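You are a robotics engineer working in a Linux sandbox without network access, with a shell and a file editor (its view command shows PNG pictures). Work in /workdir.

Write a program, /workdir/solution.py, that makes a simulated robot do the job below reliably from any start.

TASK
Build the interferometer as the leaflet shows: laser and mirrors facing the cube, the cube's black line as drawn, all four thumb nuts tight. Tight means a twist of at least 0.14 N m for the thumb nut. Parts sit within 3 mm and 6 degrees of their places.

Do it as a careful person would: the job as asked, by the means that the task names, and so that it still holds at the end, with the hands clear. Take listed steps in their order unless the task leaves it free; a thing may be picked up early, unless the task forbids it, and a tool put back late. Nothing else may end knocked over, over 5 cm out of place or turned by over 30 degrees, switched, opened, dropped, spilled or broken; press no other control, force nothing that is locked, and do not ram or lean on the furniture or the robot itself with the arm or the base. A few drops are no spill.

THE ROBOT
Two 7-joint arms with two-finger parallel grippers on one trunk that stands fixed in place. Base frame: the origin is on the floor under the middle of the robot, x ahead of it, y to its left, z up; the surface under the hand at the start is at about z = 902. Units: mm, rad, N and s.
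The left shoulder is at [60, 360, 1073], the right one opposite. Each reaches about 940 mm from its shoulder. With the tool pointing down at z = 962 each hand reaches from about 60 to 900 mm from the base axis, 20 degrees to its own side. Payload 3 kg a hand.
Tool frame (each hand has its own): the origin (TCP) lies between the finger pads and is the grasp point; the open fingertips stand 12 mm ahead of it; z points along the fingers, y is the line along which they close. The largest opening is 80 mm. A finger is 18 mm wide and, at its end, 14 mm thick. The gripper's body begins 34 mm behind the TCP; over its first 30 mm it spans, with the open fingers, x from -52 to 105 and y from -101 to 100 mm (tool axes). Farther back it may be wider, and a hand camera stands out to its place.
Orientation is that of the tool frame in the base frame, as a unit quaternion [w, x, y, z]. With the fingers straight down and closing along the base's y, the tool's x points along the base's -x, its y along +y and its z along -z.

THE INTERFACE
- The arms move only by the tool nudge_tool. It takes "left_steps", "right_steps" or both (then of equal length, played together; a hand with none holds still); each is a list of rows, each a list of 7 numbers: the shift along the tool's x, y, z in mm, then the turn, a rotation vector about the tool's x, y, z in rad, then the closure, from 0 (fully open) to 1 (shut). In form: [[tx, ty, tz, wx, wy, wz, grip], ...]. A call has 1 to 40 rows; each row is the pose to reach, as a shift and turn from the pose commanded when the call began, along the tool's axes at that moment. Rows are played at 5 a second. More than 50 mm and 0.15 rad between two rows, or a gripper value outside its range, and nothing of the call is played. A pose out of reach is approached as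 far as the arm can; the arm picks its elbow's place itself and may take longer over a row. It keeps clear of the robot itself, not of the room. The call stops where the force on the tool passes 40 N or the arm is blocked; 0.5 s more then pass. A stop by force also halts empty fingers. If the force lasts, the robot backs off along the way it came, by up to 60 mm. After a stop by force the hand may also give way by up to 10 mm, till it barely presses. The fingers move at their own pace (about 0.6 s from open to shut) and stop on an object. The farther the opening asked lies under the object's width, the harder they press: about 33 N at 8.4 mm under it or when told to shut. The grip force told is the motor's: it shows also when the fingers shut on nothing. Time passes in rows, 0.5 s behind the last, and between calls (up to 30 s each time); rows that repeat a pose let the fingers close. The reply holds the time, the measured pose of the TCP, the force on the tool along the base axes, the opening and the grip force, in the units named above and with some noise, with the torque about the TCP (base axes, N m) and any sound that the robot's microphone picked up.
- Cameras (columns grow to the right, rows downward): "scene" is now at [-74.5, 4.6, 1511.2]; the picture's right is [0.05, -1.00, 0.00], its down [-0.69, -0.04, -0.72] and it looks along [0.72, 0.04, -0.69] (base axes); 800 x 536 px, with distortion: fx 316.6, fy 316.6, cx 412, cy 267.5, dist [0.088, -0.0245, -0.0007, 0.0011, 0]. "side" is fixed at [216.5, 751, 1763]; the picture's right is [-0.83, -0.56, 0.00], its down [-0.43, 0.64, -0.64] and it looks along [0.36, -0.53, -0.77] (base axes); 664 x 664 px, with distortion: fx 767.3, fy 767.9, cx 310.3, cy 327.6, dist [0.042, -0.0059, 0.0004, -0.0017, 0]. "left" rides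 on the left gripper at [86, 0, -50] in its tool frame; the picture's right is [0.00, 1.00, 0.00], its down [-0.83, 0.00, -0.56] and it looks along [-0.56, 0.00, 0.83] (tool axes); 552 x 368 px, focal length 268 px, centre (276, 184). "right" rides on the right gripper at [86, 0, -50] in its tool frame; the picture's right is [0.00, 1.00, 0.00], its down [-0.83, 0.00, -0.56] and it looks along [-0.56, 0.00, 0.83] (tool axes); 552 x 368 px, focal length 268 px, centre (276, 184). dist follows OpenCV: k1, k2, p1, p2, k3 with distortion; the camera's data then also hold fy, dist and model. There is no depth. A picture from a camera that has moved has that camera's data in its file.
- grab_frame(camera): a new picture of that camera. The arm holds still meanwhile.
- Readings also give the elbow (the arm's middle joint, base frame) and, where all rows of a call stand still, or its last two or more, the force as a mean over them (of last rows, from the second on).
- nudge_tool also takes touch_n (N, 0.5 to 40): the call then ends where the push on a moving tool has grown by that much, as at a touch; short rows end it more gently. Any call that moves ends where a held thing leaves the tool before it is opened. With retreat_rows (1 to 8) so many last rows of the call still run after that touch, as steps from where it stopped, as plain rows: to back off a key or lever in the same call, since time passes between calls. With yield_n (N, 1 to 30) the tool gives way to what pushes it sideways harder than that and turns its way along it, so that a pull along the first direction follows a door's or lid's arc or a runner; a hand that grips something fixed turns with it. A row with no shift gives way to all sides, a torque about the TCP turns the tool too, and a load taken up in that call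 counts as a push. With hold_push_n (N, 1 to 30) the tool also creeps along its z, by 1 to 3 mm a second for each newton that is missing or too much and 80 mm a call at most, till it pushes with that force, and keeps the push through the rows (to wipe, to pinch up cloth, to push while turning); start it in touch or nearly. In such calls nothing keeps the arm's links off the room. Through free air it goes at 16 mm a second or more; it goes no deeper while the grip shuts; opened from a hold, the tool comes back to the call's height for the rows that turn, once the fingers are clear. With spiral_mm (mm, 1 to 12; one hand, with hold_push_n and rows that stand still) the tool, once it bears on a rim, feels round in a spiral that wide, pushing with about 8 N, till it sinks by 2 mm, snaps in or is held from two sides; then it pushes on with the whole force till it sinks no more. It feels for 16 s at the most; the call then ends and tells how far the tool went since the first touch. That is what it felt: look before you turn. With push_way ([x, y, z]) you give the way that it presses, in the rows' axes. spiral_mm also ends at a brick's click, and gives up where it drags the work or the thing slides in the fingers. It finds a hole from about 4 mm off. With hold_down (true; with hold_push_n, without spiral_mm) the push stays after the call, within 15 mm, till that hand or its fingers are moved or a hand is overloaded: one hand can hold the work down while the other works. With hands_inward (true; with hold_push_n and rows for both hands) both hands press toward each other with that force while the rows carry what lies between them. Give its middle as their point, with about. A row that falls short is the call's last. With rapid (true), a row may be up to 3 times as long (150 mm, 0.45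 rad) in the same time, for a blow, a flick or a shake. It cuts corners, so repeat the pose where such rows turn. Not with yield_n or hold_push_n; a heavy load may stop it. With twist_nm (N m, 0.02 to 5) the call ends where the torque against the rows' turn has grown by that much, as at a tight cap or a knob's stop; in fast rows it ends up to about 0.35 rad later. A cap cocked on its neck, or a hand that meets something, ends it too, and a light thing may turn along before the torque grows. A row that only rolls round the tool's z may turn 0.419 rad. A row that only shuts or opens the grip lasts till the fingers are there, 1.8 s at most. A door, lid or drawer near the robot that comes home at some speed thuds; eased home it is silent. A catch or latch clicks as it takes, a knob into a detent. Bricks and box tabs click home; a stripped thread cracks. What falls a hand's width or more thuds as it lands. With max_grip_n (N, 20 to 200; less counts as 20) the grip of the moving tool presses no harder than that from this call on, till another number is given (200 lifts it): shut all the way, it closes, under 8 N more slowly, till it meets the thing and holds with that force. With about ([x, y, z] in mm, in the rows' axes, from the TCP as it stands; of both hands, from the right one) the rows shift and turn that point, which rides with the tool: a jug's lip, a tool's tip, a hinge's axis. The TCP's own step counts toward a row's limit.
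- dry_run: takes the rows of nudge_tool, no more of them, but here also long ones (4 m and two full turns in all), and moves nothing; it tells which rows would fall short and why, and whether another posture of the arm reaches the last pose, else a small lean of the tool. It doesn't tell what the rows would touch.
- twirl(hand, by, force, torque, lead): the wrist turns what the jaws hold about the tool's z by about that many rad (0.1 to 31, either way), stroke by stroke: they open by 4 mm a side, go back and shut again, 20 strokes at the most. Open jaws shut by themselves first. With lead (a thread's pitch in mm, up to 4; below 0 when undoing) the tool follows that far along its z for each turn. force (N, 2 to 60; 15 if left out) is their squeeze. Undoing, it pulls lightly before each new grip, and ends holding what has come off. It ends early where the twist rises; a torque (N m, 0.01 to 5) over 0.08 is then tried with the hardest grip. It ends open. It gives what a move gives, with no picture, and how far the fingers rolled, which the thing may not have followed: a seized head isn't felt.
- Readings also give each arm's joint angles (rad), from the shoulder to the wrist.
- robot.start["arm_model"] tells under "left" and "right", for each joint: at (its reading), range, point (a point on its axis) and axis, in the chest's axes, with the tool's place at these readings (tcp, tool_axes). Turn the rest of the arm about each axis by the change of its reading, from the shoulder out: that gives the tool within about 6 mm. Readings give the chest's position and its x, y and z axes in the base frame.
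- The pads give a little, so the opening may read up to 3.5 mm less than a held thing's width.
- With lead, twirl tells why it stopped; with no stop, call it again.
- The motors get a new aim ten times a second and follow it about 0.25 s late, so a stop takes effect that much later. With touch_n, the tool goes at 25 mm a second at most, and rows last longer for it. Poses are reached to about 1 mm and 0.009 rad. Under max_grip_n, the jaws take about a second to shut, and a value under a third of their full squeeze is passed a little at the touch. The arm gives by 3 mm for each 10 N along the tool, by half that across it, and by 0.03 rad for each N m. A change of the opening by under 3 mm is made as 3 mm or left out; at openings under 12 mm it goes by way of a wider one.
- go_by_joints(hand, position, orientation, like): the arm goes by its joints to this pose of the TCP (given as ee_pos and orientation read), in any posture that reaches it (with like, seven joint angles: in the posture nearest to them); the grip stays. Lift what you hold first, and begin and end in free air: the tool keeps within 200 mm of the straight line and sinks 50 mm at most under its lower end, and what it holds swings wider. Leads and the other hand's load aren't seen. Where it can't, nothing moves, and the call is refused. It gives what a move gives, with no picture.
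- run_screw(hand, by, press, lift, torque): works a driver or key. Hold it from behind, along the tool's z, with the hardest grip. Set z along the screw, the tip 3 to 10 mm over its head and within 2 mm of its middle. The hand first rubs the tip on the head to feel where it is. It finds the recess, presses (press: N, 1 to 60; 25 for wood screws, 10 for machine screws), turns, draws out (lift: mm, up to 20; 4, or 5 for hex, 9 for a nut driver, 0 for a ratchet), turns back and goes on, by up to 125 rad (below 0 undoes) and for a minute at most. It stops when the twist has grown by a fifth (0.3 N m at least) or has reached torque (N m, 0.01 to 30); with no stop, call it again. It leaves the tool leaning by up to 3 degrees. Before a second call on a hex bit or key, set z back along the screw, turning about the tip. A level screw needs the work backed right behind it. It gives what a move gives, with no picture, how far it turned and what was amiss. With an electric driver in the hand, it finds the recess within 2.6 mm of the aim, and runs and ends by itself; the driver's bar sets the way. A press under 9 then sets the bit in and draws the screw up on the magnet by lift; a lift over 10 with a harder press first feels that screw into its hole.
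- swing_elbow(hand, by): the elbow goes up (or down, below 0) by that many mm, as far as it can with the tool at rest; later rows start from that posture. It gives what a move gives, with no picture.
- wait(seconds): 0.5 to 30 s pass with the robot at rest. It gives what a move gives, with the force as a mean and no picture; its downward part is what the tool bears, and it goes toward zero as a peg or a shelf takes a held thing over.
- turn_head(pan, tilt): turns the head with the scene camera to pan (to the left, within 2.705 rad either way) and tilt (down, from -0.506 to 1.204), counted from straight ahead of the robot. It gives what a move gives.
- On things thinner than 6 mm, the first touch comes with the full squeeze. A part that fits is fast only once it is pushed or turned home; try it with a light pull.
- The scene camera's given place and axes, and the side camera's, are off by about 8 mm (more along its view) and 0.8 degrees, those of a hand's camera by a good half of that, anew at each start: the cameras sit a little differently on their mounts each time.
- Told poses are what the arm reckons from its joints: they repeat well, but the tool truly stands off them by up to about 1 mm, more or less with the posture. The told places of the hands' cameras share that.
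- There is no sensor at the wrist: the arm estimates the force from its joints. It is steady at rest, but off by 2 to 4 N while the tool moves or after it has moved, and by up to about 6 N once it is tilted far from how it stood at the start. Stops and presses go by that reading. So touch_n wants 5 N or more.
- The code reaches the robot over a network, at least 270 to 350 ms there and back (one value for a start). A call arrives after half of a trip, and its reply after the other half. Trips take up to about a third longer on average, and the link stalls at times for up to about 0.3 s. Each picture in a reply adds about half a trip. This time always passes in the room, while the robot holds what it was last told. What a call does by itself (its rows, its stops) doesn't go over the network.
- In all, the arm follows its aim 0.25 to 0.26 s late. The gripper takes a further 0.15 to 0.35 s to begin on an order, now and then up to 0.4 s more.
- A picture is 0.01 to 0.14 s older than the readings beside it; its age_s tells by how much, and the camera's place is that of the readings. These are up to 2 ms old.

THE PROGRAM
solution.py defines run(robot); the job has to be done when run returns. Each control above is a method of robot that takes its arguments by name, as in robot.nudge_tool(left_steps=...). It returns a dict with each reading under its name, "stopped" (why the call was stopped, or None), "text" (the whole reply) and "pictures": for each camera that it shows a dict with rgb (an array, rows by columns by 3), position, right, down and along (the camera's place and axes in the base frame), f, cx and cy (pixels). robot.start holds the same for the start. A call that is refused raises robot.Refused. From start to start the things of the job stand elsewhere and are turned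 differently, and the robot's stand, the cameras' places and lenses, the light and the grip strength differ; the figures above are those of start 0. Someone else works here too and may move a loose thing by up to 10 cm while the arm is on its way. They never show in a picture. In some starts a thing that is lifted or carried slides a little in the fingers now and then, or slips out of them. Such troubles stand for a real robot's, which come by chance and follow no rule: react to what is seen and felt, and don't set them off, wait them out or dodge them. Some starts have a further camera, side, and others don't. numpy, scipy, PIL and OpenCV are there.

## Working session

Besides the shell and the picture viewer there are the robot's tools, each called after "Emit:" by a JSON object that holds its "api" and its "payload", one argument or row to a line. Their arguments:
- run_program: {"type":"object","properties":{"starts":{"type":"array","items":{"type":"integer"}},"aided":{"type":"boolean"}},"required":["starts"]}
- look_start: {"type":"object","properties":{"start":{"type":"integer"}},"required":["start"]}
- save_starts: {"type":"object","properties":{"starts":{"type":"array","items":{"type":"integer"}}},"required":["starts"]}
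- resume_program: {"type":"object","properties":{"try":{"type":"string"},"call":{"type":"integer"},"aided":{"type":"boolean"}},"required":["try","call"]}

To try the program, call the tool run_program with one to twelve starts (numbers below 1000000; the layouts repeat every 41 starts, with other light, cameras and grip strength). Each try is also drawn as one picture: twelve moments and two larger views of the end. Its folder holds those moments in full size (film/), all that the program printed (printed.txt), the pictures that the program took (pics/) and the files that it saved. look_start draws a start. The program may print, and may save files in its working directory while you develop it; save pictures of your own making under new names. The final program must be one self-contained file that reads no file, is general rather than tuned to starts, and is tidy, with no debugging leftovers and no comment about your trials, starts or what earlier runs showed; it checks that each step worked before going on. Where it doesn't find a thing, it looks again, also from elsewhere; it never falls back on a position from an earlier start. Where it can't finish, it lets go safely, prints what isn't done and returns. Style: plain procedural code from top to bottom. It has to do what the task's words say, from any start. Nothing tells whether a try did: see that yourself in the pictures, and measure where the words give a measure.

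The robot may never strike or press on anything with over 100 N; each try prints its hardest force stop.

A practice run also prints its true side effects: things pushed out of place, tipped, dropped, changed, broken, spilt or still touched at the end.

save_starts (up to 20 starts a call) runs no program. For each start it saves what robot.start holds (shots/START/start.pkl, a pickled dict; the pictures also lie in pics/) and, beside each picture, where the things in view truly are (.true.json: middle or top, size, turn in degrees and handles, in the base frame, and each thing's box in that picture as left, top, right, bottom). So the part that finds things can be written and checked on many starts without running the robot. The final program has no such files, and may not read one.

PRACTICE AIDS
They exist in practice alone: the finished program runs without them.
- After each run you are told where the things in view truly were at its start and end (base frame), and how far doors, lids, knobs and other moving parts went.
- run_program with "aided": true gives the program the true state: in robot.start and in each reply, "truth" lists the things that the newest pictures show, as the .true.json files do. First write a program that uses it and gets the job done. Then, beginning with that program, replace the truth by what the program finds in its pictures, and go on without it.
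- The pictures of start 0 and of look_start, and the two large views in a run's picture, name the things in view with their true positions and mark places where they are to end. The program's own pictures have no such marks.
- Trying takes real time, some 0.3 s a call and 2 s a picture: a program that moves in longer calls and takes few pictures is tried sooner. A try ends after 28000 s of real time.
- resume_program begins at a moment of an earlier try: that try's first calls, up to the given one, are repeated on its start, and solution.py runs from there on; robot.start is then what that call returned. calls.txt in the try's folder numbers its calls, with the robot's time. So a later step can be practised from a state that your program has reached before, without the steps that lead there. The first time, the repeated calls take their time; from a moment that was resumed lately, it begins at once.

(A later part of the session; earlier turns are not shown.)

Emit:
{"api": "run_program", "payload": {
  "starts": [64,59,70,83,84,85,86,87,88,89,90,91],
  "aided": true
}}

```text
start 64: the program ran to its end; ended at 1202 s after 520 calls; force stops 0; side effects: none; picture: runs/036_start64/film.png
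truly, at the start (base frame, mm): cell mount middle [567.0, -331.0, 924.0], turned 71.0 degrees; cell mount middle [395.0, -219.0, 922.0], turned 56.0 degrees; mirror cell middle [664.0, -289.0, 933.0], turned -88.0 degrees; mirror cell middle [667.0, -344.0, 933.0], turned -88.0 degrees; lens cell middle [662.0, -234.0, 933.0], turned -88.0 degrees; lens holder middle [698.0, 331.0, 924.0], turned -120.0 degrees; prism table middle [552.0, 496.0, 918.0], turned 118.0 degrees; splitter cube middle [701.0, 452.0, 915.0], turned -93.0 degrees; viewing screen middle [633.0, 252.0, 936.0], turned 159.0 degrees; laser riser middle [480.0, 368.0, 917.0], turned -48.0 degrees; laser head middle [953.0, 409.0, 914.0], turned 59.0 degrees; clamp bridge middle [781.0, 359.0, 920.0], turned -104.0 degrees; thumb nut middle [430.0, 45.0, 910.0], turned -137.0 degrees; thumb nut middle [683.0, -456.0, 910.0], turned -108.0 degrees; thumb nut middle [498.0, -105.0, 910.0], turned -111.0 degrees; thumb nut middle [745.0, -338.0, 912.0], turned -57.0 degrees
truly, at the end (base frame, mm): cell mount middle [739.0, 12.0, 934.0], turned 2.0 degrees; cell mount middle [635.0, -91.0, 934.0], turned -90.0 degrees; mirror cell middle [711.0, 11.0, 959.0], turned 1.0 degrees; mirror cell middle [635.0, -62.0, 959.0], turned -90.0 degrees; lens cell middle [636.0, 78.0, 959.0], turned -88.0 degrees; lens holder middle [636.0, 78.0, 934.0], turned -88.0 degrees; prism table middle [635.0, 13.0, 928.0], turned 90.0 degrees; splitter cube middle [636.0, 13.0, 952.0], turned -90.0 degrees; viewing screen middle [562.0, 13.0, 946.0], turned -90.0 degrees; laser riser middle [635.0, 160.0, 927.0], turned -90.0 degrees; laser head middle [635.0, 156.0, 952.0], turned -90.0 degrees; clamp bridge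 middle [636.0, 160.0, 956.0], turned -90.0 degrees; thumb nut middle [762.0, 13.0, 938.0], turned -64.0 degrees; thumb nut middle [635.0, -114.0, 938.0], turned -81.0 degrees; thumb nut middle [659.0, 160.0, 991.0], turned -139.0 degrees; thumb nut middle [612.0, 160.0, 991.0], turned -28.0 degrees
The interferometer is built.

start 59: the program ran to its end; ended at 1244 s after 559 calls; force stops 0; side effects: none; picture: runs/036_start59/film.png
truly, at the start (base frame, mm): cell mount middle [732.0, -406.0, 924.0], turned 70.0 degrees; cell mount middle [471.0, -213.0, 922.0], turned 167.0 degrees; mirror cell middle [810.0, -337.0, 933.0], turned -90.0 degrees; mirror cell middle [810.0, -392.0, 933.0], turned -90.0 degrees; lens cell middle [810.0, -282.0, 933.0], turned -90.0 degrees; lens holder middle [625.0, 501.0, 922.0], turned 56.0 degrees; prism table middle [517.0, 346.0, 916.0], turned 133.0 degrees; splitter cube middle [727.0, 239.0, 915.0], turned -149.0 degrees; viewing screen middle [469.0, 124.0, 934.0], turned 153.0 degrees; laser riser middle [654.0, 321.0, 917.0], turned -88.0 degrees; laser head middle [950.0, 319.0, 914.0], turned 152.0 degrees; clamp bridge middle [857.0, 270.0, 920.0], turned -115.0 degrees; thumb nut middle [636.0, -249.0, 912.0], turned 48.0 degrees; thumb nut middle [718.0, -256.0, 912.0], turned 132.0 degrees; thumb nut middle [609.0, -412.0, 912.0], turned 71.0 degrees; thumb nut middle [660.0, -367.0, 912.0], turned -84.0 degrees
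truly, at the end (base frame, mm): cell mount middle [788.0, -37.0, 934.0], turned 1.0 degrees; cell mount middle [685.0, -140.0, 934.0], turned -89.0 degrees; mirror cell middle [760.0, -38.0, 959.0], turned 2.0 degrees; mirror cell middle [684.0, -112.0, 959.0], turned -89.0 degrees; lens cell middle [685.0, 29.0, 959.0], turned -90.0 degrees; lens holder middle [685.0, 28.0, 934.0], turned -90.0 degrees; prism table middle [685.0, -37.0, 928.0], turned 90.0 degrees; splitter cube middle [686.0, -38.0, 952.0], turned -90.0 degrees; viewing screen middle [612.0, -37.0, 946.0], turned 90.0 degrees; laser riser middle [685.0, 110.0, 927.0], turned -90.0 degrees; laser head middle [685.0, 106.0, 952.0], turned -91.0 degrees; clamp bridge middle [685.0, 110.0, 956.0], turned 90.0 degrees; thumb nut middle [812.0, -37.0, 938.0], turned -1.0 degrees; thumb nut middle [708.0, 110.0, 991.0], turned 139.0 degrees; thumb nut middle [685.0, -164.0, 938.0], turned 95.0 degrees; thumb nut middle [662.0, 110.0, 991.0], turned -71.0 degrees
Trouble: the lens cell does not go into its place.
The interferometer is built.

start 70: the program ran to its end; ended at 1259 s after 590 calls; force stops 0; side effects: none; picture: runs/036_start70/film.png
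truly, at the start (base frame, mm): cell mount middle [467.0, 246.0, 922.0], turned 124.0 degrees; cell mount middle [442.0, 118.0, 922.0], turned 125.0 degrees; mirror cell middle [699.0, -184.0, 933.0], turned -52.0 degrees; mirror cell middle [732.0, -228.0, 933.0], turned -52.0 degrees; lens cell middle [665.0, -141.0, 933.0], turned -52.0 degrees; lens holder middle [761.0, 488.0, 924.0], turned 19.0 degrees; prism table middle [565.0, 384.0, 918.0], turned -23.0 degrees; splitter cube middle [573.0, 655.0, 913.0], turned -103.0 degrees; viewing screen middle [445.0, 488.0, 934.0], turned -81.0 degrees; laser riser middle [676.0, 525.0, 917.0], turned -129.0 degrees; laser head middle [456.0, 384.0, 914.0], turned 145.0 degrees; clamp bridge middle [760.0, 398.0, 920.0], turned 31.0 degrees; thumb nut middle [764.0, -47.0, 912.0], turned -16.0 degrees; thumb nut middle [586.0, -104.0, 912.0], turned -113.0 degrees; thumb nut middle [891.0, -164.0, 910.0], turned 161.0 degrees; thumb nut middle [453.0, -330.0, 910.0], turned 37.0 degrees
truly, at the end (base frame, mm): cell mount middle [635.0, 9.0, 934.0], turned -90.0 degrees; cell mount middle [739.0, 113.0, 934.0], turned -1.0 degrees; mirror cell middle [711.0, 114.0, 959.0], turned 0.0 degrees; mirror cell middle [635.0, 38.0, 959.0], turned -89.0 degrees; lens cell middle [636.0, 178.0, 959.0], turned -89.0 degrees; lens holder middle [636.0, 178.0, 934.0], turned -89.0 degrees; prism table middle [635.0, 113.0, 928.0], turned -90.0 degrees; splitter cube middle [636.0, 113.0, 952.0], turned -90.0 degrees; viewing screen middle [562.0, 112.0, 946.0], turned 90.0 degrees; laser riser middle [635.0, 260.0, 927.0], turned -90.0 degrees; laser head middle [636.0, 256.0, 952.0], turned -90.0 degrees; clamp bridge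 middle [635.0, 260.0, 956.0], turned -90.0 degrees; thumb nut middle [659.0, 260.0, 991.0], turned 146.0 degrees; thumb nut middle [635.0, -14.0, 938.0], turned -143.0 degrees; thumb nut middle [612.0, 260.0, 991.0], turned -113.0 degrees; thumb nut middle [762.0, 113.0, 938.0], turned 152.0 degrees
Trouble: the right hand did not arrive (no room for the arm).
Trouble: the viewing screen is not where it should be.
The interferometer is built.

start 83: the program ran to its end; ended at 1083 s after 495 calls; force stops 0; side effects: none; picture: runs/036_start83/film.png
truly, at the start (base frame, mm): cell mount middle [348.0, -391.0, 922.0], turned -115.0 degrees; cell mount middle [850.0, -517.0, 922.0], turned 13.0 degrees; mirror cell middle [741.0, -359.0, 933.0], turned -86.0 degrees; mirror cell middle [745.0, -414.0, 933.0], turned -86.0 degrees; lens cell middle [737.0, -305.0, 933.0], turned -86.0 degrees; lens holder middle [500.0, 113.0, 922.0], turned 12.0 degrees; prism table middle [677.0, 185.0, 918.0], turned 108.0 degrees; splitter cube middle [814.0, 350.0, 914.0], turned 88.0 degrees; viewing screen middle [833.0, 431.0, 934.0], turned 137.0 degrees; laser riser middle [614.0, 290.0, 917.0], turned -82.0 degrees; laser head middle [865.0, 221.0, 914.0], turned 54.0 degrees; clamp bridge middle [739.0, 281.0, 920.0], turned 37.0 degrees; thumb nut middle [471.0, -201.0, 910.0], turned 80.0 degrees; thumb nut middle [575.0, -426.0, 912.0], turned 170.0 degrees; thumb nut middle [424.0, -165.0, 910.0], turned -9.0 degrees; thumb nut middle [741.0, -556.0, 910.0], turned -131.0 degrees
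truly, at the end (base frame, mm): cell mount middle [635.0, -190.0, 934.0], turned -90.0 degrees; cell mount middle [739.0, -87.0, 934.0], turned 0.0 degrees; mirror cell middle [710.0, -87.0, 959.0], turned 0.0 degrees; mirror cell middle [635.0, -162.0, 959.0], turned -90.0 degrees; lens cell middle [635.0, -23.0, 959.0], turned -89.0 degrees; lens holder middle [635.0, -22.0, 934.0], turned 91.0 degrees; prism table middle [635.0, -87.0, 928.0], turned -90.0 degrees; splitter cube middle [635.0, -87.0, 952.0], turned -90.0 degrees; viewing screen middle [562.0, -87.0, 946.0], turned 90.0 degrees; laser riser middle [635.0, 61.0, 927.0], turned -90.0 degrees; laser head middle [635.0, 56.0, 952.0], turned -91.0 degrees; clamp bridge middle [634.0, 60.0, 956.0], turned -89.0 degrees; thumb nut middle [659.0, 60.0, 991.0], turned 90.0 degrees; thumb nut middle [762.0, -87.0, 938.0], turned 166.0 degrees; thumb nut middle [635.0, -214.0, 938.0], turned -41.0 degrees; thumb nut middle [611.0, 60.0, 991.0], turned -128.0 degrees
The interferometer is built.

start 84: the program ran to its end; ended at 1335 s after 554 calls; force stops 0; side effects: none; picture: runs/036_start84/film.png
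truly, at the start (base frame, mm): cell mount middle [704.0, -484.0, 924.0], turned 162.0 degrees; cell mount middle [405.0, -184.0, 922.0], turned 94.0 degrees; mirror cell middle [710.0, -337.0, 933.0], turned -90.0 degrees; mirror cell middle [710.0, -392.0, 933.0], turned -90.0 degrees; lens cell middle [710.0, -282.0, 933.0], turned -90.0 degrees; lens holder middle [435.0, 78.0, 922.0], turned 45.0 degrees; prism table middle [423.0, -63.0, 916.0], turned 64.0 degrees; splitter cube middle [601.0, 224.0, 915.0], turned -136.0 degrees; viewing screen middle [512.0, 279.0, 936.0], turned 84.0 degrees; laser riser middle [379.0, 276.0, 915.0], turned -163.0 degrees; laser head middle [844.0, 359.0, 914.0], turned -42.0 degrees; clamp bridge middle [636.0, 288.0, 920.0], turned -40.0 degrees; thumb nut middle [804.0, -416.0, 910.0], turned -78.0 degrees; thumb nut middle [593.0, -239.0, 912.0], turned -98.0 degrees; thumb nut middle [511.0, -319.0, 912.0], turned -31.0 degrees; thumb nut middle [467.0, -184.0, 911.0], turned -13.0 degrees
truly, at the end (base frame, mm): cell mount middle [585.0, -140.0, 934.0], turned -90.0 degrees; cell mount middle [689.0, -36.0, 934.0], turned 0.0 degrees; mirror cell middle [661.0, -36.0, 959.0], turned 0.0 degrees; mirror cell middle [585.0, -111.0, 959.0], turned -90.0 degrees; lens cell middle [585.0, 29.0, 959.0], turned -90.0 degrees; lens holder middle [585.0, 28.0, 934.0], turned 90.0 degrees; prism table middle [585.0, -37.0, 928.0], turned 90.0 degrees; splitter cube middle [585.0, -38.0, 952.0], turned -90.0 degrees; viewing screen middle [512.0, -37.0, 946.0], turned 90.0 degrees; laser riser middle [585.0, 109.0, 927.0], turned 90.0 degrees; laser head middle [584.0, 105.0, 952.0], turned -90.0 degrees; clamp bridge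 middle [585.0, 110.0, 956.0], turned -90.0 degrees; thumb nut middle [609.0, 110.0, 991.0], turned -23.0 degrees; thumb nut middle [585.0, -164.0, 938.0], turned -78.0 degrees; thumb nut middle [712.0, -37.0, 938.0], turned -50.0 degrees; thumb nut middle [561.0, 110.0, 991.0], turned -164.0 degrees
The interferometer is built.

start 85: the program ran to its end; ended at 1306 s after 639 calls; force stops 0; side effects: none; picture: runs/036_start85/film.png
truly, at the start (base frame, mm): cell mount middle [556.0, -93.0, 924.0], turned -118.0 degrees; cell mount middle [455.0, -117.0, 922.0], turned 3.0 degrees; mirror cell middle [760.0, -187.0, 933.0], turned -90.0 degrees; mirror cell middle [760.0, -242.0, 933.0], turned -90.0 degrees; lens cell middle [760.0, -132.0, 933.0], turned -90.0 degrees; lens holder middle [644.0, 524.0, 924.0], turned 94.0 degrees; prism table middle [427.0, 161.0, 916.0], turned -172.0 degrees; splitter cube middle [466.0, 426.0, 913.0], turned -105.0 degrees; viewing screen middle [718.0, 422.0, 936.0], turned -89.0 degrees; laser riser middle [586.0, 435.0, 917.0], turned -93.0 degrees; laser head middle [739.0, 558.0, 916.0], turned 39.0 degrees; clamp bridge middle [387.0, 412.0, 918.0], turned -143.0 degrees; thumb nut middle [873.0, -174.0, 910.0], turned 97.0 degrees; thumb nut middle [359.0, 122.0, 910.0], turned 99.0 degrees; thumb nut middle [657.0, -126.0, 912.0], turned 158.0 degrees; thumb nut middle [637.0, -257.0, 912.0], turned -52.0 degrees
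truly, at the end (base frame, mm): cell mount middle [738.0, 113.0, 934.0], turned 0.0 degrees; cell mount middle [635.0, 10.0, 934.0], turned -89.0 degrees; mirror cell middle [710.0, 112.0, 959.0], turned 0.0 degrees; mirror cell middle [635.0, 38.0, 959.0], turned -90.0 degrees; lens cell middle [636.0, 177.0, 959.0], turned -90.0 degrees; lens holder middle [636.0, 178.0, 934.0], turned -90.0 degrees; prism table middle [635.0, 112.0, 928.0], turned 90.0 degrees; splitter cube middle [636.0, 112.0, 952.0], turned -90.0 degrees; viewing screen middle [562.0, 113.0, 946.0], turned -90.0 degrees; laser riser middle [635.0, 260.0, 927.0], turned -90.0 degrees; laser head middle [635.0, 256.0, 952.0], turned -90.0 degrees; clamp bridge middle [635.0, 260.0, 956.0], turned 90.0 degrees; thumb nut middle [612.0, 260.0, 991.0], turned -157.0 degrees; thumb nut middle [762.0, 113.0, 938.0], turned 152.0 degrees; thumb nut middle [659.0, 260.0, 991.0], turned -145.0 degrees; thumb nut middle [635.0, -14.0, 938.0], turned -29.0 degrees
Trouble: the thumb nut is not where it should be.
The interferometer is built.

start 86: the program ran to its end; ended at 1088 s after 496 calls; force stops 0; side effects: none; picture: runs/036_start86/film.png
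truly, at the start (base frame, mm): cell mount middle [589.0, -363.0, 924.0], turned -75.0 degrees; cell mount middle [592.0, -540.0, 924.0], turned 155.0 degrees; mirror cell middle [721.0, -368.0, 933.0], turned -95.0 degrees; mirror cell middle [717.0, -423.0, 933.0], turned -95.0 degrees; lens cell middle [726.0, -313.0, 933.0], turned -95.0 degrees; lens holder middle [661.0, 189.0, 924.0], turned 80.0 degrees; prism table middle [617.0, 311.0, 918.0], turned -136.0 degrees; splitter cube middle [929.0, 261.0, 913.0], turned 112.0 degrees; viewing screen middle [722.0, 428.0, 934.0], turned 45.0 degrees; laser riser middle [392.0, 33.0, 915.0], turned 169.0 degrees; laser head middle [582.0, 214.0, 916.0], turned -62.0 degrees; clamp bridge middle [758.0, 184.0, 920.0], turned 3.0 degrees; thumb nut middle [493.0, -172.0, 910.0], turned 6.0 degrees; thumb nut middle [451.0, -223.0, 910.0], turned 87.0 degrees; thumb nut middle [713.0, -506.0, 912.0], turned 43.0 degrees; thumb nut middle [382.0, -445.0, 910.0], turned -179.0 degrees
truly, at the end (base frame, mm): cell mount middle [739.0, -87.0, 934.0], turned -1.0 degrees; cell mount middle [635.0, -191.0, 934.0], turned -89.0 degrees; mirror cell middle [711.0, -87.0, 959.0], turned -1.0 degrees; mirror cell middle [634.0, -162.0, 959.0], turned -89.0 degrees; lens cell middle [635.0, -22.0, 959.0], turned -89.0 degrees; lens holder middle [635.0, -22.0, 934.0], turned 91.0 degrees; prism table middle [635.0, -87.0, 928.0], turned 90.0 degrees; splitter cube middle [636.0, -88.0, 952.0], turned 90.0 degrees; viewing screen middle [562.0, -87.0, 946.0], turned -90.0 degrees; laser riser middle [635.0, 60.0, 927.0], turned 90.0 degrees; laser head middle [634.0, 56.0, 952.0], turned -90.0 degrees; clamp bridge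 middle [635.0, 60.0, 956.0], turned -90.0 degrees; thumb nut middle [659.0, 60.0, 991.0], turned 37.0 degrees; thumb nut middle [762.0, -87.0, 938.0], turned 46.0 degrees; thumb nut middle [635.0, -214.0, 938.0], turned 63.0 degrees; thumb nut middle [612.0, 60.0, 991.0], turned -152.0 degrees
The interferometer is built.

start 87: the program ran to its end; ended at 1234 s after 555 calls; force stops 0; side effects: none; picture: runs/036_start87/film.png
truly, at the start (base frame, mm): cell mount middle [399.0, -133.0, 922.0], turned -65.0 degrees; cell mount middle [461.0, -455.0, 922.0], turned -17.0 degrees; mirror cell middle [792.0, -328.0, 933.0], turned -87.0 degrees; mirror cell middle [794.0, -383.0, 933.0], turned -87.0 degrees; lens cell middle [789.0, -273.0, 933.0], turned -87.0 degrees; lens holder middle [888.0, 275.0, 922.0], turned 53.0 degrees; prism table middle [666.0, 210.0, 918.0], turned 62.0 degrees; splitter cube middle [596.0, 312.0, 915.0], turned -58.0 degrees; viewing screen middle [495.0, 228.0, 934.0], turned 126.0 degrees; laser riser middle [727.0, 387.0, 917.0], turned -152.0 degrees; laser head middle [825.0, 468.0, 915.0], turned 92.0 degrees; clamp bridge middle [805.0, 239.0, 920.0], turned 169.0 degrees; thumb nut middle [675.0, -267.0, 912.0], turned -141.0 degrees; thumb nut middle [676.0, -546.0, 910.0], turned -166.0 degrees; thumb nut middle [562.0, -80.0, 910.0], turned 157.0 degrees; thumb nut middle [960.0, -375.0, 910.0], turned 126.0 degrees
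truly, at the end (base frame, mm): cell mount middle [685.0, -141.0, 934.0], turned -90.0 degrees; cell mount middle [789.0, -37.0, 934.0], turned 0.0 degrees; mirror cell middle [761.0, -37.0, 959.0], turned 0.0 degrees; mirror cell middle [685.0, -112.0, 959.0], turned -90.0 degrees; lens cell middle [685.0, 28.0, 959.0], turned -88.0 degrees; lens holder middle [685.0, 28.0, 934.0], turned 92.0 degrees; prism table middle [685.0, -37.0, 928.0], turned 90.0 degrees; splitter cube middle [685.0, -37.0, 952.0], turned -90.0 degrees; viewing screen middle [612.0, -37.0, 946.0], turned 90.0 degrees; laser riser middle [685.0, 110.0, 927.0], turned 90.0 degrees; laser head middle [685.0, 106.0, 952.0], turned -90.0 degrees; clamp bridge middle [685.0, 109.0, 956.0], turned 90.0 degrees; thumb nut middle [812.0, -37.0, 938.0], turned 108.0 degrees; thumb nut middle [709.0, 110.0, 991.0], turned -39.0 degrees; thumb nut middle [685.0, -164.0, 938.0], turned -137.0 degrees; thumb nut middle [661.0, 110.0, 991.0], turned 110.0 degrees
Trouble: the thumb nut is not where it should be.
The interferometer is built.

start 88: the program ran to its end; ended at 1437 s after 621 calls; force stops 0; side effects: none; picture: runs/036_start88/film.png
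truly, at the start (base frame, mm): cell mount middle [596.0, -287.0, 924.0], turned 150.0 degrees; cell mount middle [348.0, -242.0, 922.0], turned -10.0 degrees; mirror cell middle [710.0, -307.0, 933.0], turned -90.0 degrees; mirror cell middle [710.0, -362.0, 933.0], turned -90.0 degrees; lens cell middle [710.0, -252.0, 933.0], turned -90.0 degrees; lens holder middle [464.0, 480.0, 922.0], turned 24.0 degrees; prism table middle [549.0, 340.0, 918.0], turned -146.0 degrees; splitter cube middle [575.0, 271.0, 915.0], turned 176.0 degrees; viewing screen middle [371.0, 221.0, 934.0], turned -129.0 degrees; laser riser middle [662.0, 253.0, 917.0], turned -118.0 degrees; laser head middle [360.0, 343.0, 914.0], turned 112.0 degrees; clamp bridge middle [837.0, 325.0, 918.0], turned -103.0 degrees; thumb nut middle [308.0, -142.0, 910.0], turned 76.0 degrees; thumb nut middle [833.0, -427.0, 910.0], turned 0.0 degrees; thumb nut middle [420.0, -376.0, 910.0], turned -139.0 degrees; thumb nut middle [515.0, -324.0, 912.0], turned 91.0 degrees
truly, at the end (base frame, mm): cell mount middle [688.0, -37.0, 934.0], turned 0.0 degrees; cell mount middle [585.0, -140.0, 934.0], turned -89.0 degrees; mirror cell middle [659.0, -37.0, 959.0], turned 0.0 degrees; mirror cell middle [585.0, -111.0, 959.0], turned -90.0 degrees; lens cell middle [586.0, 28.0, 959.0], turned -90.0 degrees; lens holder middle [585.0, 28.0, 934.0], turned -90.0 degrees; prism table middle [585.0, -37.0, 928.0], turned -90.0 degrees; splitter cube middle [584.0, -38.0, 952.0], turned 90.0 degrees; viewing screen middle [512.0, -37.0, 946.0], turned -90.0 degrees; laser riser middle [584.0, 110.0, 927.0], turned -90.0 degrees; laser head middle [585.0, 106.0, 952.0], turned -90.0 degrees; clamp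 bridge middle [584.0, 110.0, 956.0], turned -90.0 degrees; thumb nut middle [585.0, -164.0, 938.0], turned 107.0 degrees; thumb nut middle [561.0, 110.0, 991.0], turned -52.0 degrees; thumb nut middle [712.0, -37.0, 938.0], turned -149.0 degrees; thumb nut middle [608.0, 110.0, 991.0], turned 55.0 degrees
Trouble: the thumb nut slipped out of the fingers.
Trouble: the thumb nut slipped out of the fingers.
Trouble: the thumb nut slipped out of the fingers.
Trouble: the mirror cell slipped out of the fingers.
Trouble: the mirror cell slipped out of the fingers.
Trouble: the thumb nut slipped out of the fingers.
Trouble: the thumb nut slipped out of the fingers.
The interferometer is built.

start 89: the program ran to its end; ended at 1132 s after 513 calls; force stops 0; side effects: none; picture: runs/036_start89/film.png
truly, at the start (base frame, mm): cell mount middle [513.0, -329.0, 922.0], turned -124.0 degrees; cell mount middle [521.0, -59.0, 922.0], turned -174.0 degrees; mirror cell middle [796.0, -266.0, 933.0], turned -87.0 degrees; mirror cell middle [798.0, -321.0, 933.0], turned -87.0 degrees; lens cell middle [793.0, -211.0, 933.0], turned -87.0 degrees; lens holder middle [693.0, 297.0, 924.0], turned -76.0 degrees; prism table middle [794.0, 327.0, 918.0], turned -4.0 degrees; splitter cube middle [538.0, 201.0, 913.0], turned 51.0 degrees; viewing screen middle [467.0, 369.0, 934.0], turned 83.0 degrees; laser riser middle [905.0, 421.0, 915.0], turned 160.0 degrees; laser head middle [922.0, 505.0, 914.0], turned 154.0 degrees; clamp bridge middle [625.0, 376.0, 920.0], turned 18.0 degrees; thumb nut middle [719.0, -264.0, 912.0], turned 103.0 degrees; thumb nut middle [601.0, -356.0, 912.0], turned -78.0 degrees; thumb nut middle [689.0, -447.0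, 910.0], turned -19.0 degrees; thumb nut middle [677.0, -388.0, 912.0], turned -98.0 degrees
truly, at the end (base frame, mm): cell mount middle [685.0, -90.0, 934.0], turned -90.0 degrees; cell mount middle [789.0, 13.0, 934.0], turned 0.0 degrees; mirror cell middle [761.0, 13.0, 959.0], turned 1.0 degrees; mirror cell middle [685.0, -62.0, 959.0], turned -90.0 degrees; lens cell middle [686.0, 78.0, 959.0], turned -89.0 degrees; lens holder middle [685.0, 78.0, 934.0], turned -89.0 degrees; prism table middle [685.0, 13.0, 928.0], turned 90.0 degrees; splitter cube middle [686.0, 12.0, 952.0], turned 90.0 degrees; viewing screen middle [612.0, 13.0, 946.0], turned 89.0 degrees; laser riser middle [685.0, 160.0, 927.0], turned 89.0 degrees; laser head middle [686.0, 156.0, 952.0], turned -91.0 degrees; clamp bridge middle [685.0, 161.0, 956.0], turned -90.0 degrees; thumb nut middle [662.0, 160.0, 991.0], turned 94.0 degrees; thumb nut middle [708.0, 160.0, 991.0], turned -103.0 degrees; thumb nut middle [685.0, -114.0, 938.0], turned 2.0 degrees; thumb nut middle [812.0, 13.0, 938.0], turned -148.0 degrees
Trouble: the cell mount is not where it should be.
The interferometer is built.

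start 90: the program ran to its end; ended at 1553 s after 612 calls; force stops 0; side effects: none; picture: runs/036_start90/film.png
truly, at the start (base frame, mm): cell mount middle [631.0, -265.0, 924.0], turned -173.0 degrees; cell mount middle [472.0, -327.0, 924.0], turned 162.0 degrees; mirror cell middle [745.0, -321.0, 933.0], turned -93.0 degrees; mirror cell middle [742.0, -376.0, 933.0], turned -93.0 degrees; lens cell middle [747.0, -266.0, 933.0], turned -93.0 degrees; lens holder middle [714.0, 246.0, 924.0], turned 23.0 degrees; prism table middle [550.0, 418.0, 918.0], turned 23.0 degrees; splitter cube middle [506.0, 79.0, 913.0], turned 56.0 degrees; viewing screen middle [398.0, 143.0, 934.0], turned 80.0 degrees; laser riser middle [927.0, 318.0, 915.0], turned 11.0 degrees; laser head middle [720.0, 418.0, 916.0], turned 60.0 degrees; clamp bridge middle [589.0, 241.0, 920.0], turned -135.0 degrees; thumb nut middle [426.0, -152.0, 910.0], turned 28.0 degrees; thumb nut middle [397.0, -518.0, 910.0], turned -160.0 degrees; thumb nut middle [846.0, -489.0, 910.0], turned 78.0 degrees; thumb nut middle [533.0, -233.0, 912.0], turned 146.0 degrees
truly, at the end (base frame, mm): cell mount middle [738.0, -37.0, 934.0], turned 1.0 degrees; cell mount middle [635.0, -141.0, 934.0], turned -89.0 degrees; mirror cell middle [710.0, -37.0, 959.0], turned 1.0 degrees; mirror cell middle [635.0, -112.0, 959.0], turned -89.0 degrees; lens cell middle [635.0, 27.0, 959.0], turned -90.0 degrees; lens holder middle [635.0, 27.0, 934.0], turned 90.0 degrees; prism table middle [635.0, -37.0, 928.0], turned -90.0 degrees; splitter cube middle [636.0, -37.0, 952.0], turned -89.0 degrees; viewing screen middle [562.0, -37.0, 946.0], turned 90.0 degrees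; laser riser middle [636.0, 110.0, 927.0], turned -90.0 degrees; laser head middle [636.0, 106.0, 952.0], turned -90.0 degrees; clamp bridge middle [635.0, 110.0, 956.0], turned -89.0 degrees; thumb nut middle [659.0, 110.0, 991.0], turned 64.0 degrees; thumb nut middle [762.0, -37.0, 938.0], turned -144.0 degrees; thumb nut middle [612.0, 110.0, 991.0], turned 108.0 degrees; thumb nut middle [635.0, -164.0, 938.0], turned 138.0 degrees
Trouble: the prism table slipped out of the fingers.
Trouble: the laser riser slipped out of the fingers.
Trouble: the lens holder slipped out of the fingers.
The interferometer is built.

start 91: the program ran to its end; ended at 1048 s after 470 calls; force stops 0; side effects: none; picture: runs/036_start91/film.png
truly, at the start (base frame, mm): cell mount middle [702.0, -471.0, 924.0], turned -170.0 degrees; cell mount middle [330.0, -343.0, 922.0], turned 24.0 degrees; mirror cell middle [606.0, -323.0, 933.0], turned -66.0 degrees; mirror cell middle [628.0, -373.0, 933.0], turned -66.0 degrees; lens cell middle [583.0, -272.0, 933.0], turned -66.0 degrees; lens holder middle [567.0, 294.0, 924.0], turned 44.0 degrees; prism table middle [646.0, 357.0, 918.0], turned -4.0 degrees; splitter cube middle [685.0, 189.0, 915.0], turned 18.0 degrees; viewing screen middle [416.0, 15.0, 934.0], turned 20.0 degrees; laser riser middle [597.0, 471.0, 917.0], turned -47.0 degrees; laser head middle [453.0, 354.0, 916.0], turned 75.0 degrees; clamp bridge middle [745.0, 137.0, 918.0], turned -179.0 degrees; thumb nut middle [493.0, -368.0, 912.0], turned -154.0 degrees; thumb nut middle [439.0, -77.0, 910.0], turned -137.0 degrees; thumb nut middle [393.0, -442.0, 910.0], turned -157.0 degrees; thumb nut middle [889.0, -352.0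, 910.0], turned -9.0 degrees
truly, at the end (base frame, mm): cell mount middle [689.0, -37.0, 934.0], turned 1.0 degrees; cell mount middle [585.0, -140.0, 934.0], turned -89.0 degrees; mirror cell middle [661.0, -37.0, 959.0], turned 1.0 degrees; mirror cell middle [584.0, -112.0, 959.0], turned -89.0 degrees; lens cell middle [586.0, 28.0, 959.0], turned -89.0 degrees; lens holder middle [585.0, 28.0, 934.0], turned 91.0 degrees; prism table middle [585.0, -37.0, 928.0], turned 90.0 degrees; splitter cube middle [586.0, -38.0, 952.0], turned -90.0 degrees; viewing screen middle [512.0, -37.0, 946.0], turned 90.0 degrees; laser riser middle [585.0, 111.0, 927.0], turned -90.0 degrees; laser head middle [585.0, 106.0, 952.0], turned -91.0 degrees; clamp bridge middle [586.0, 110.0, 956.0], turned 90.0 degrees; thumb nut middle [712.0, -37.0, 938.0], turned 172.0 degrees; thumb nut middle [585.0, -164.0, 938.0], turned -134.0 degrees; thumb nut middle [608.0, 110.0, 991.0], turned -105.0 degrees; thumb nut middle [561.0, 110.0, 991.0], turned 37.0 degrees
The interferometer is built.
```

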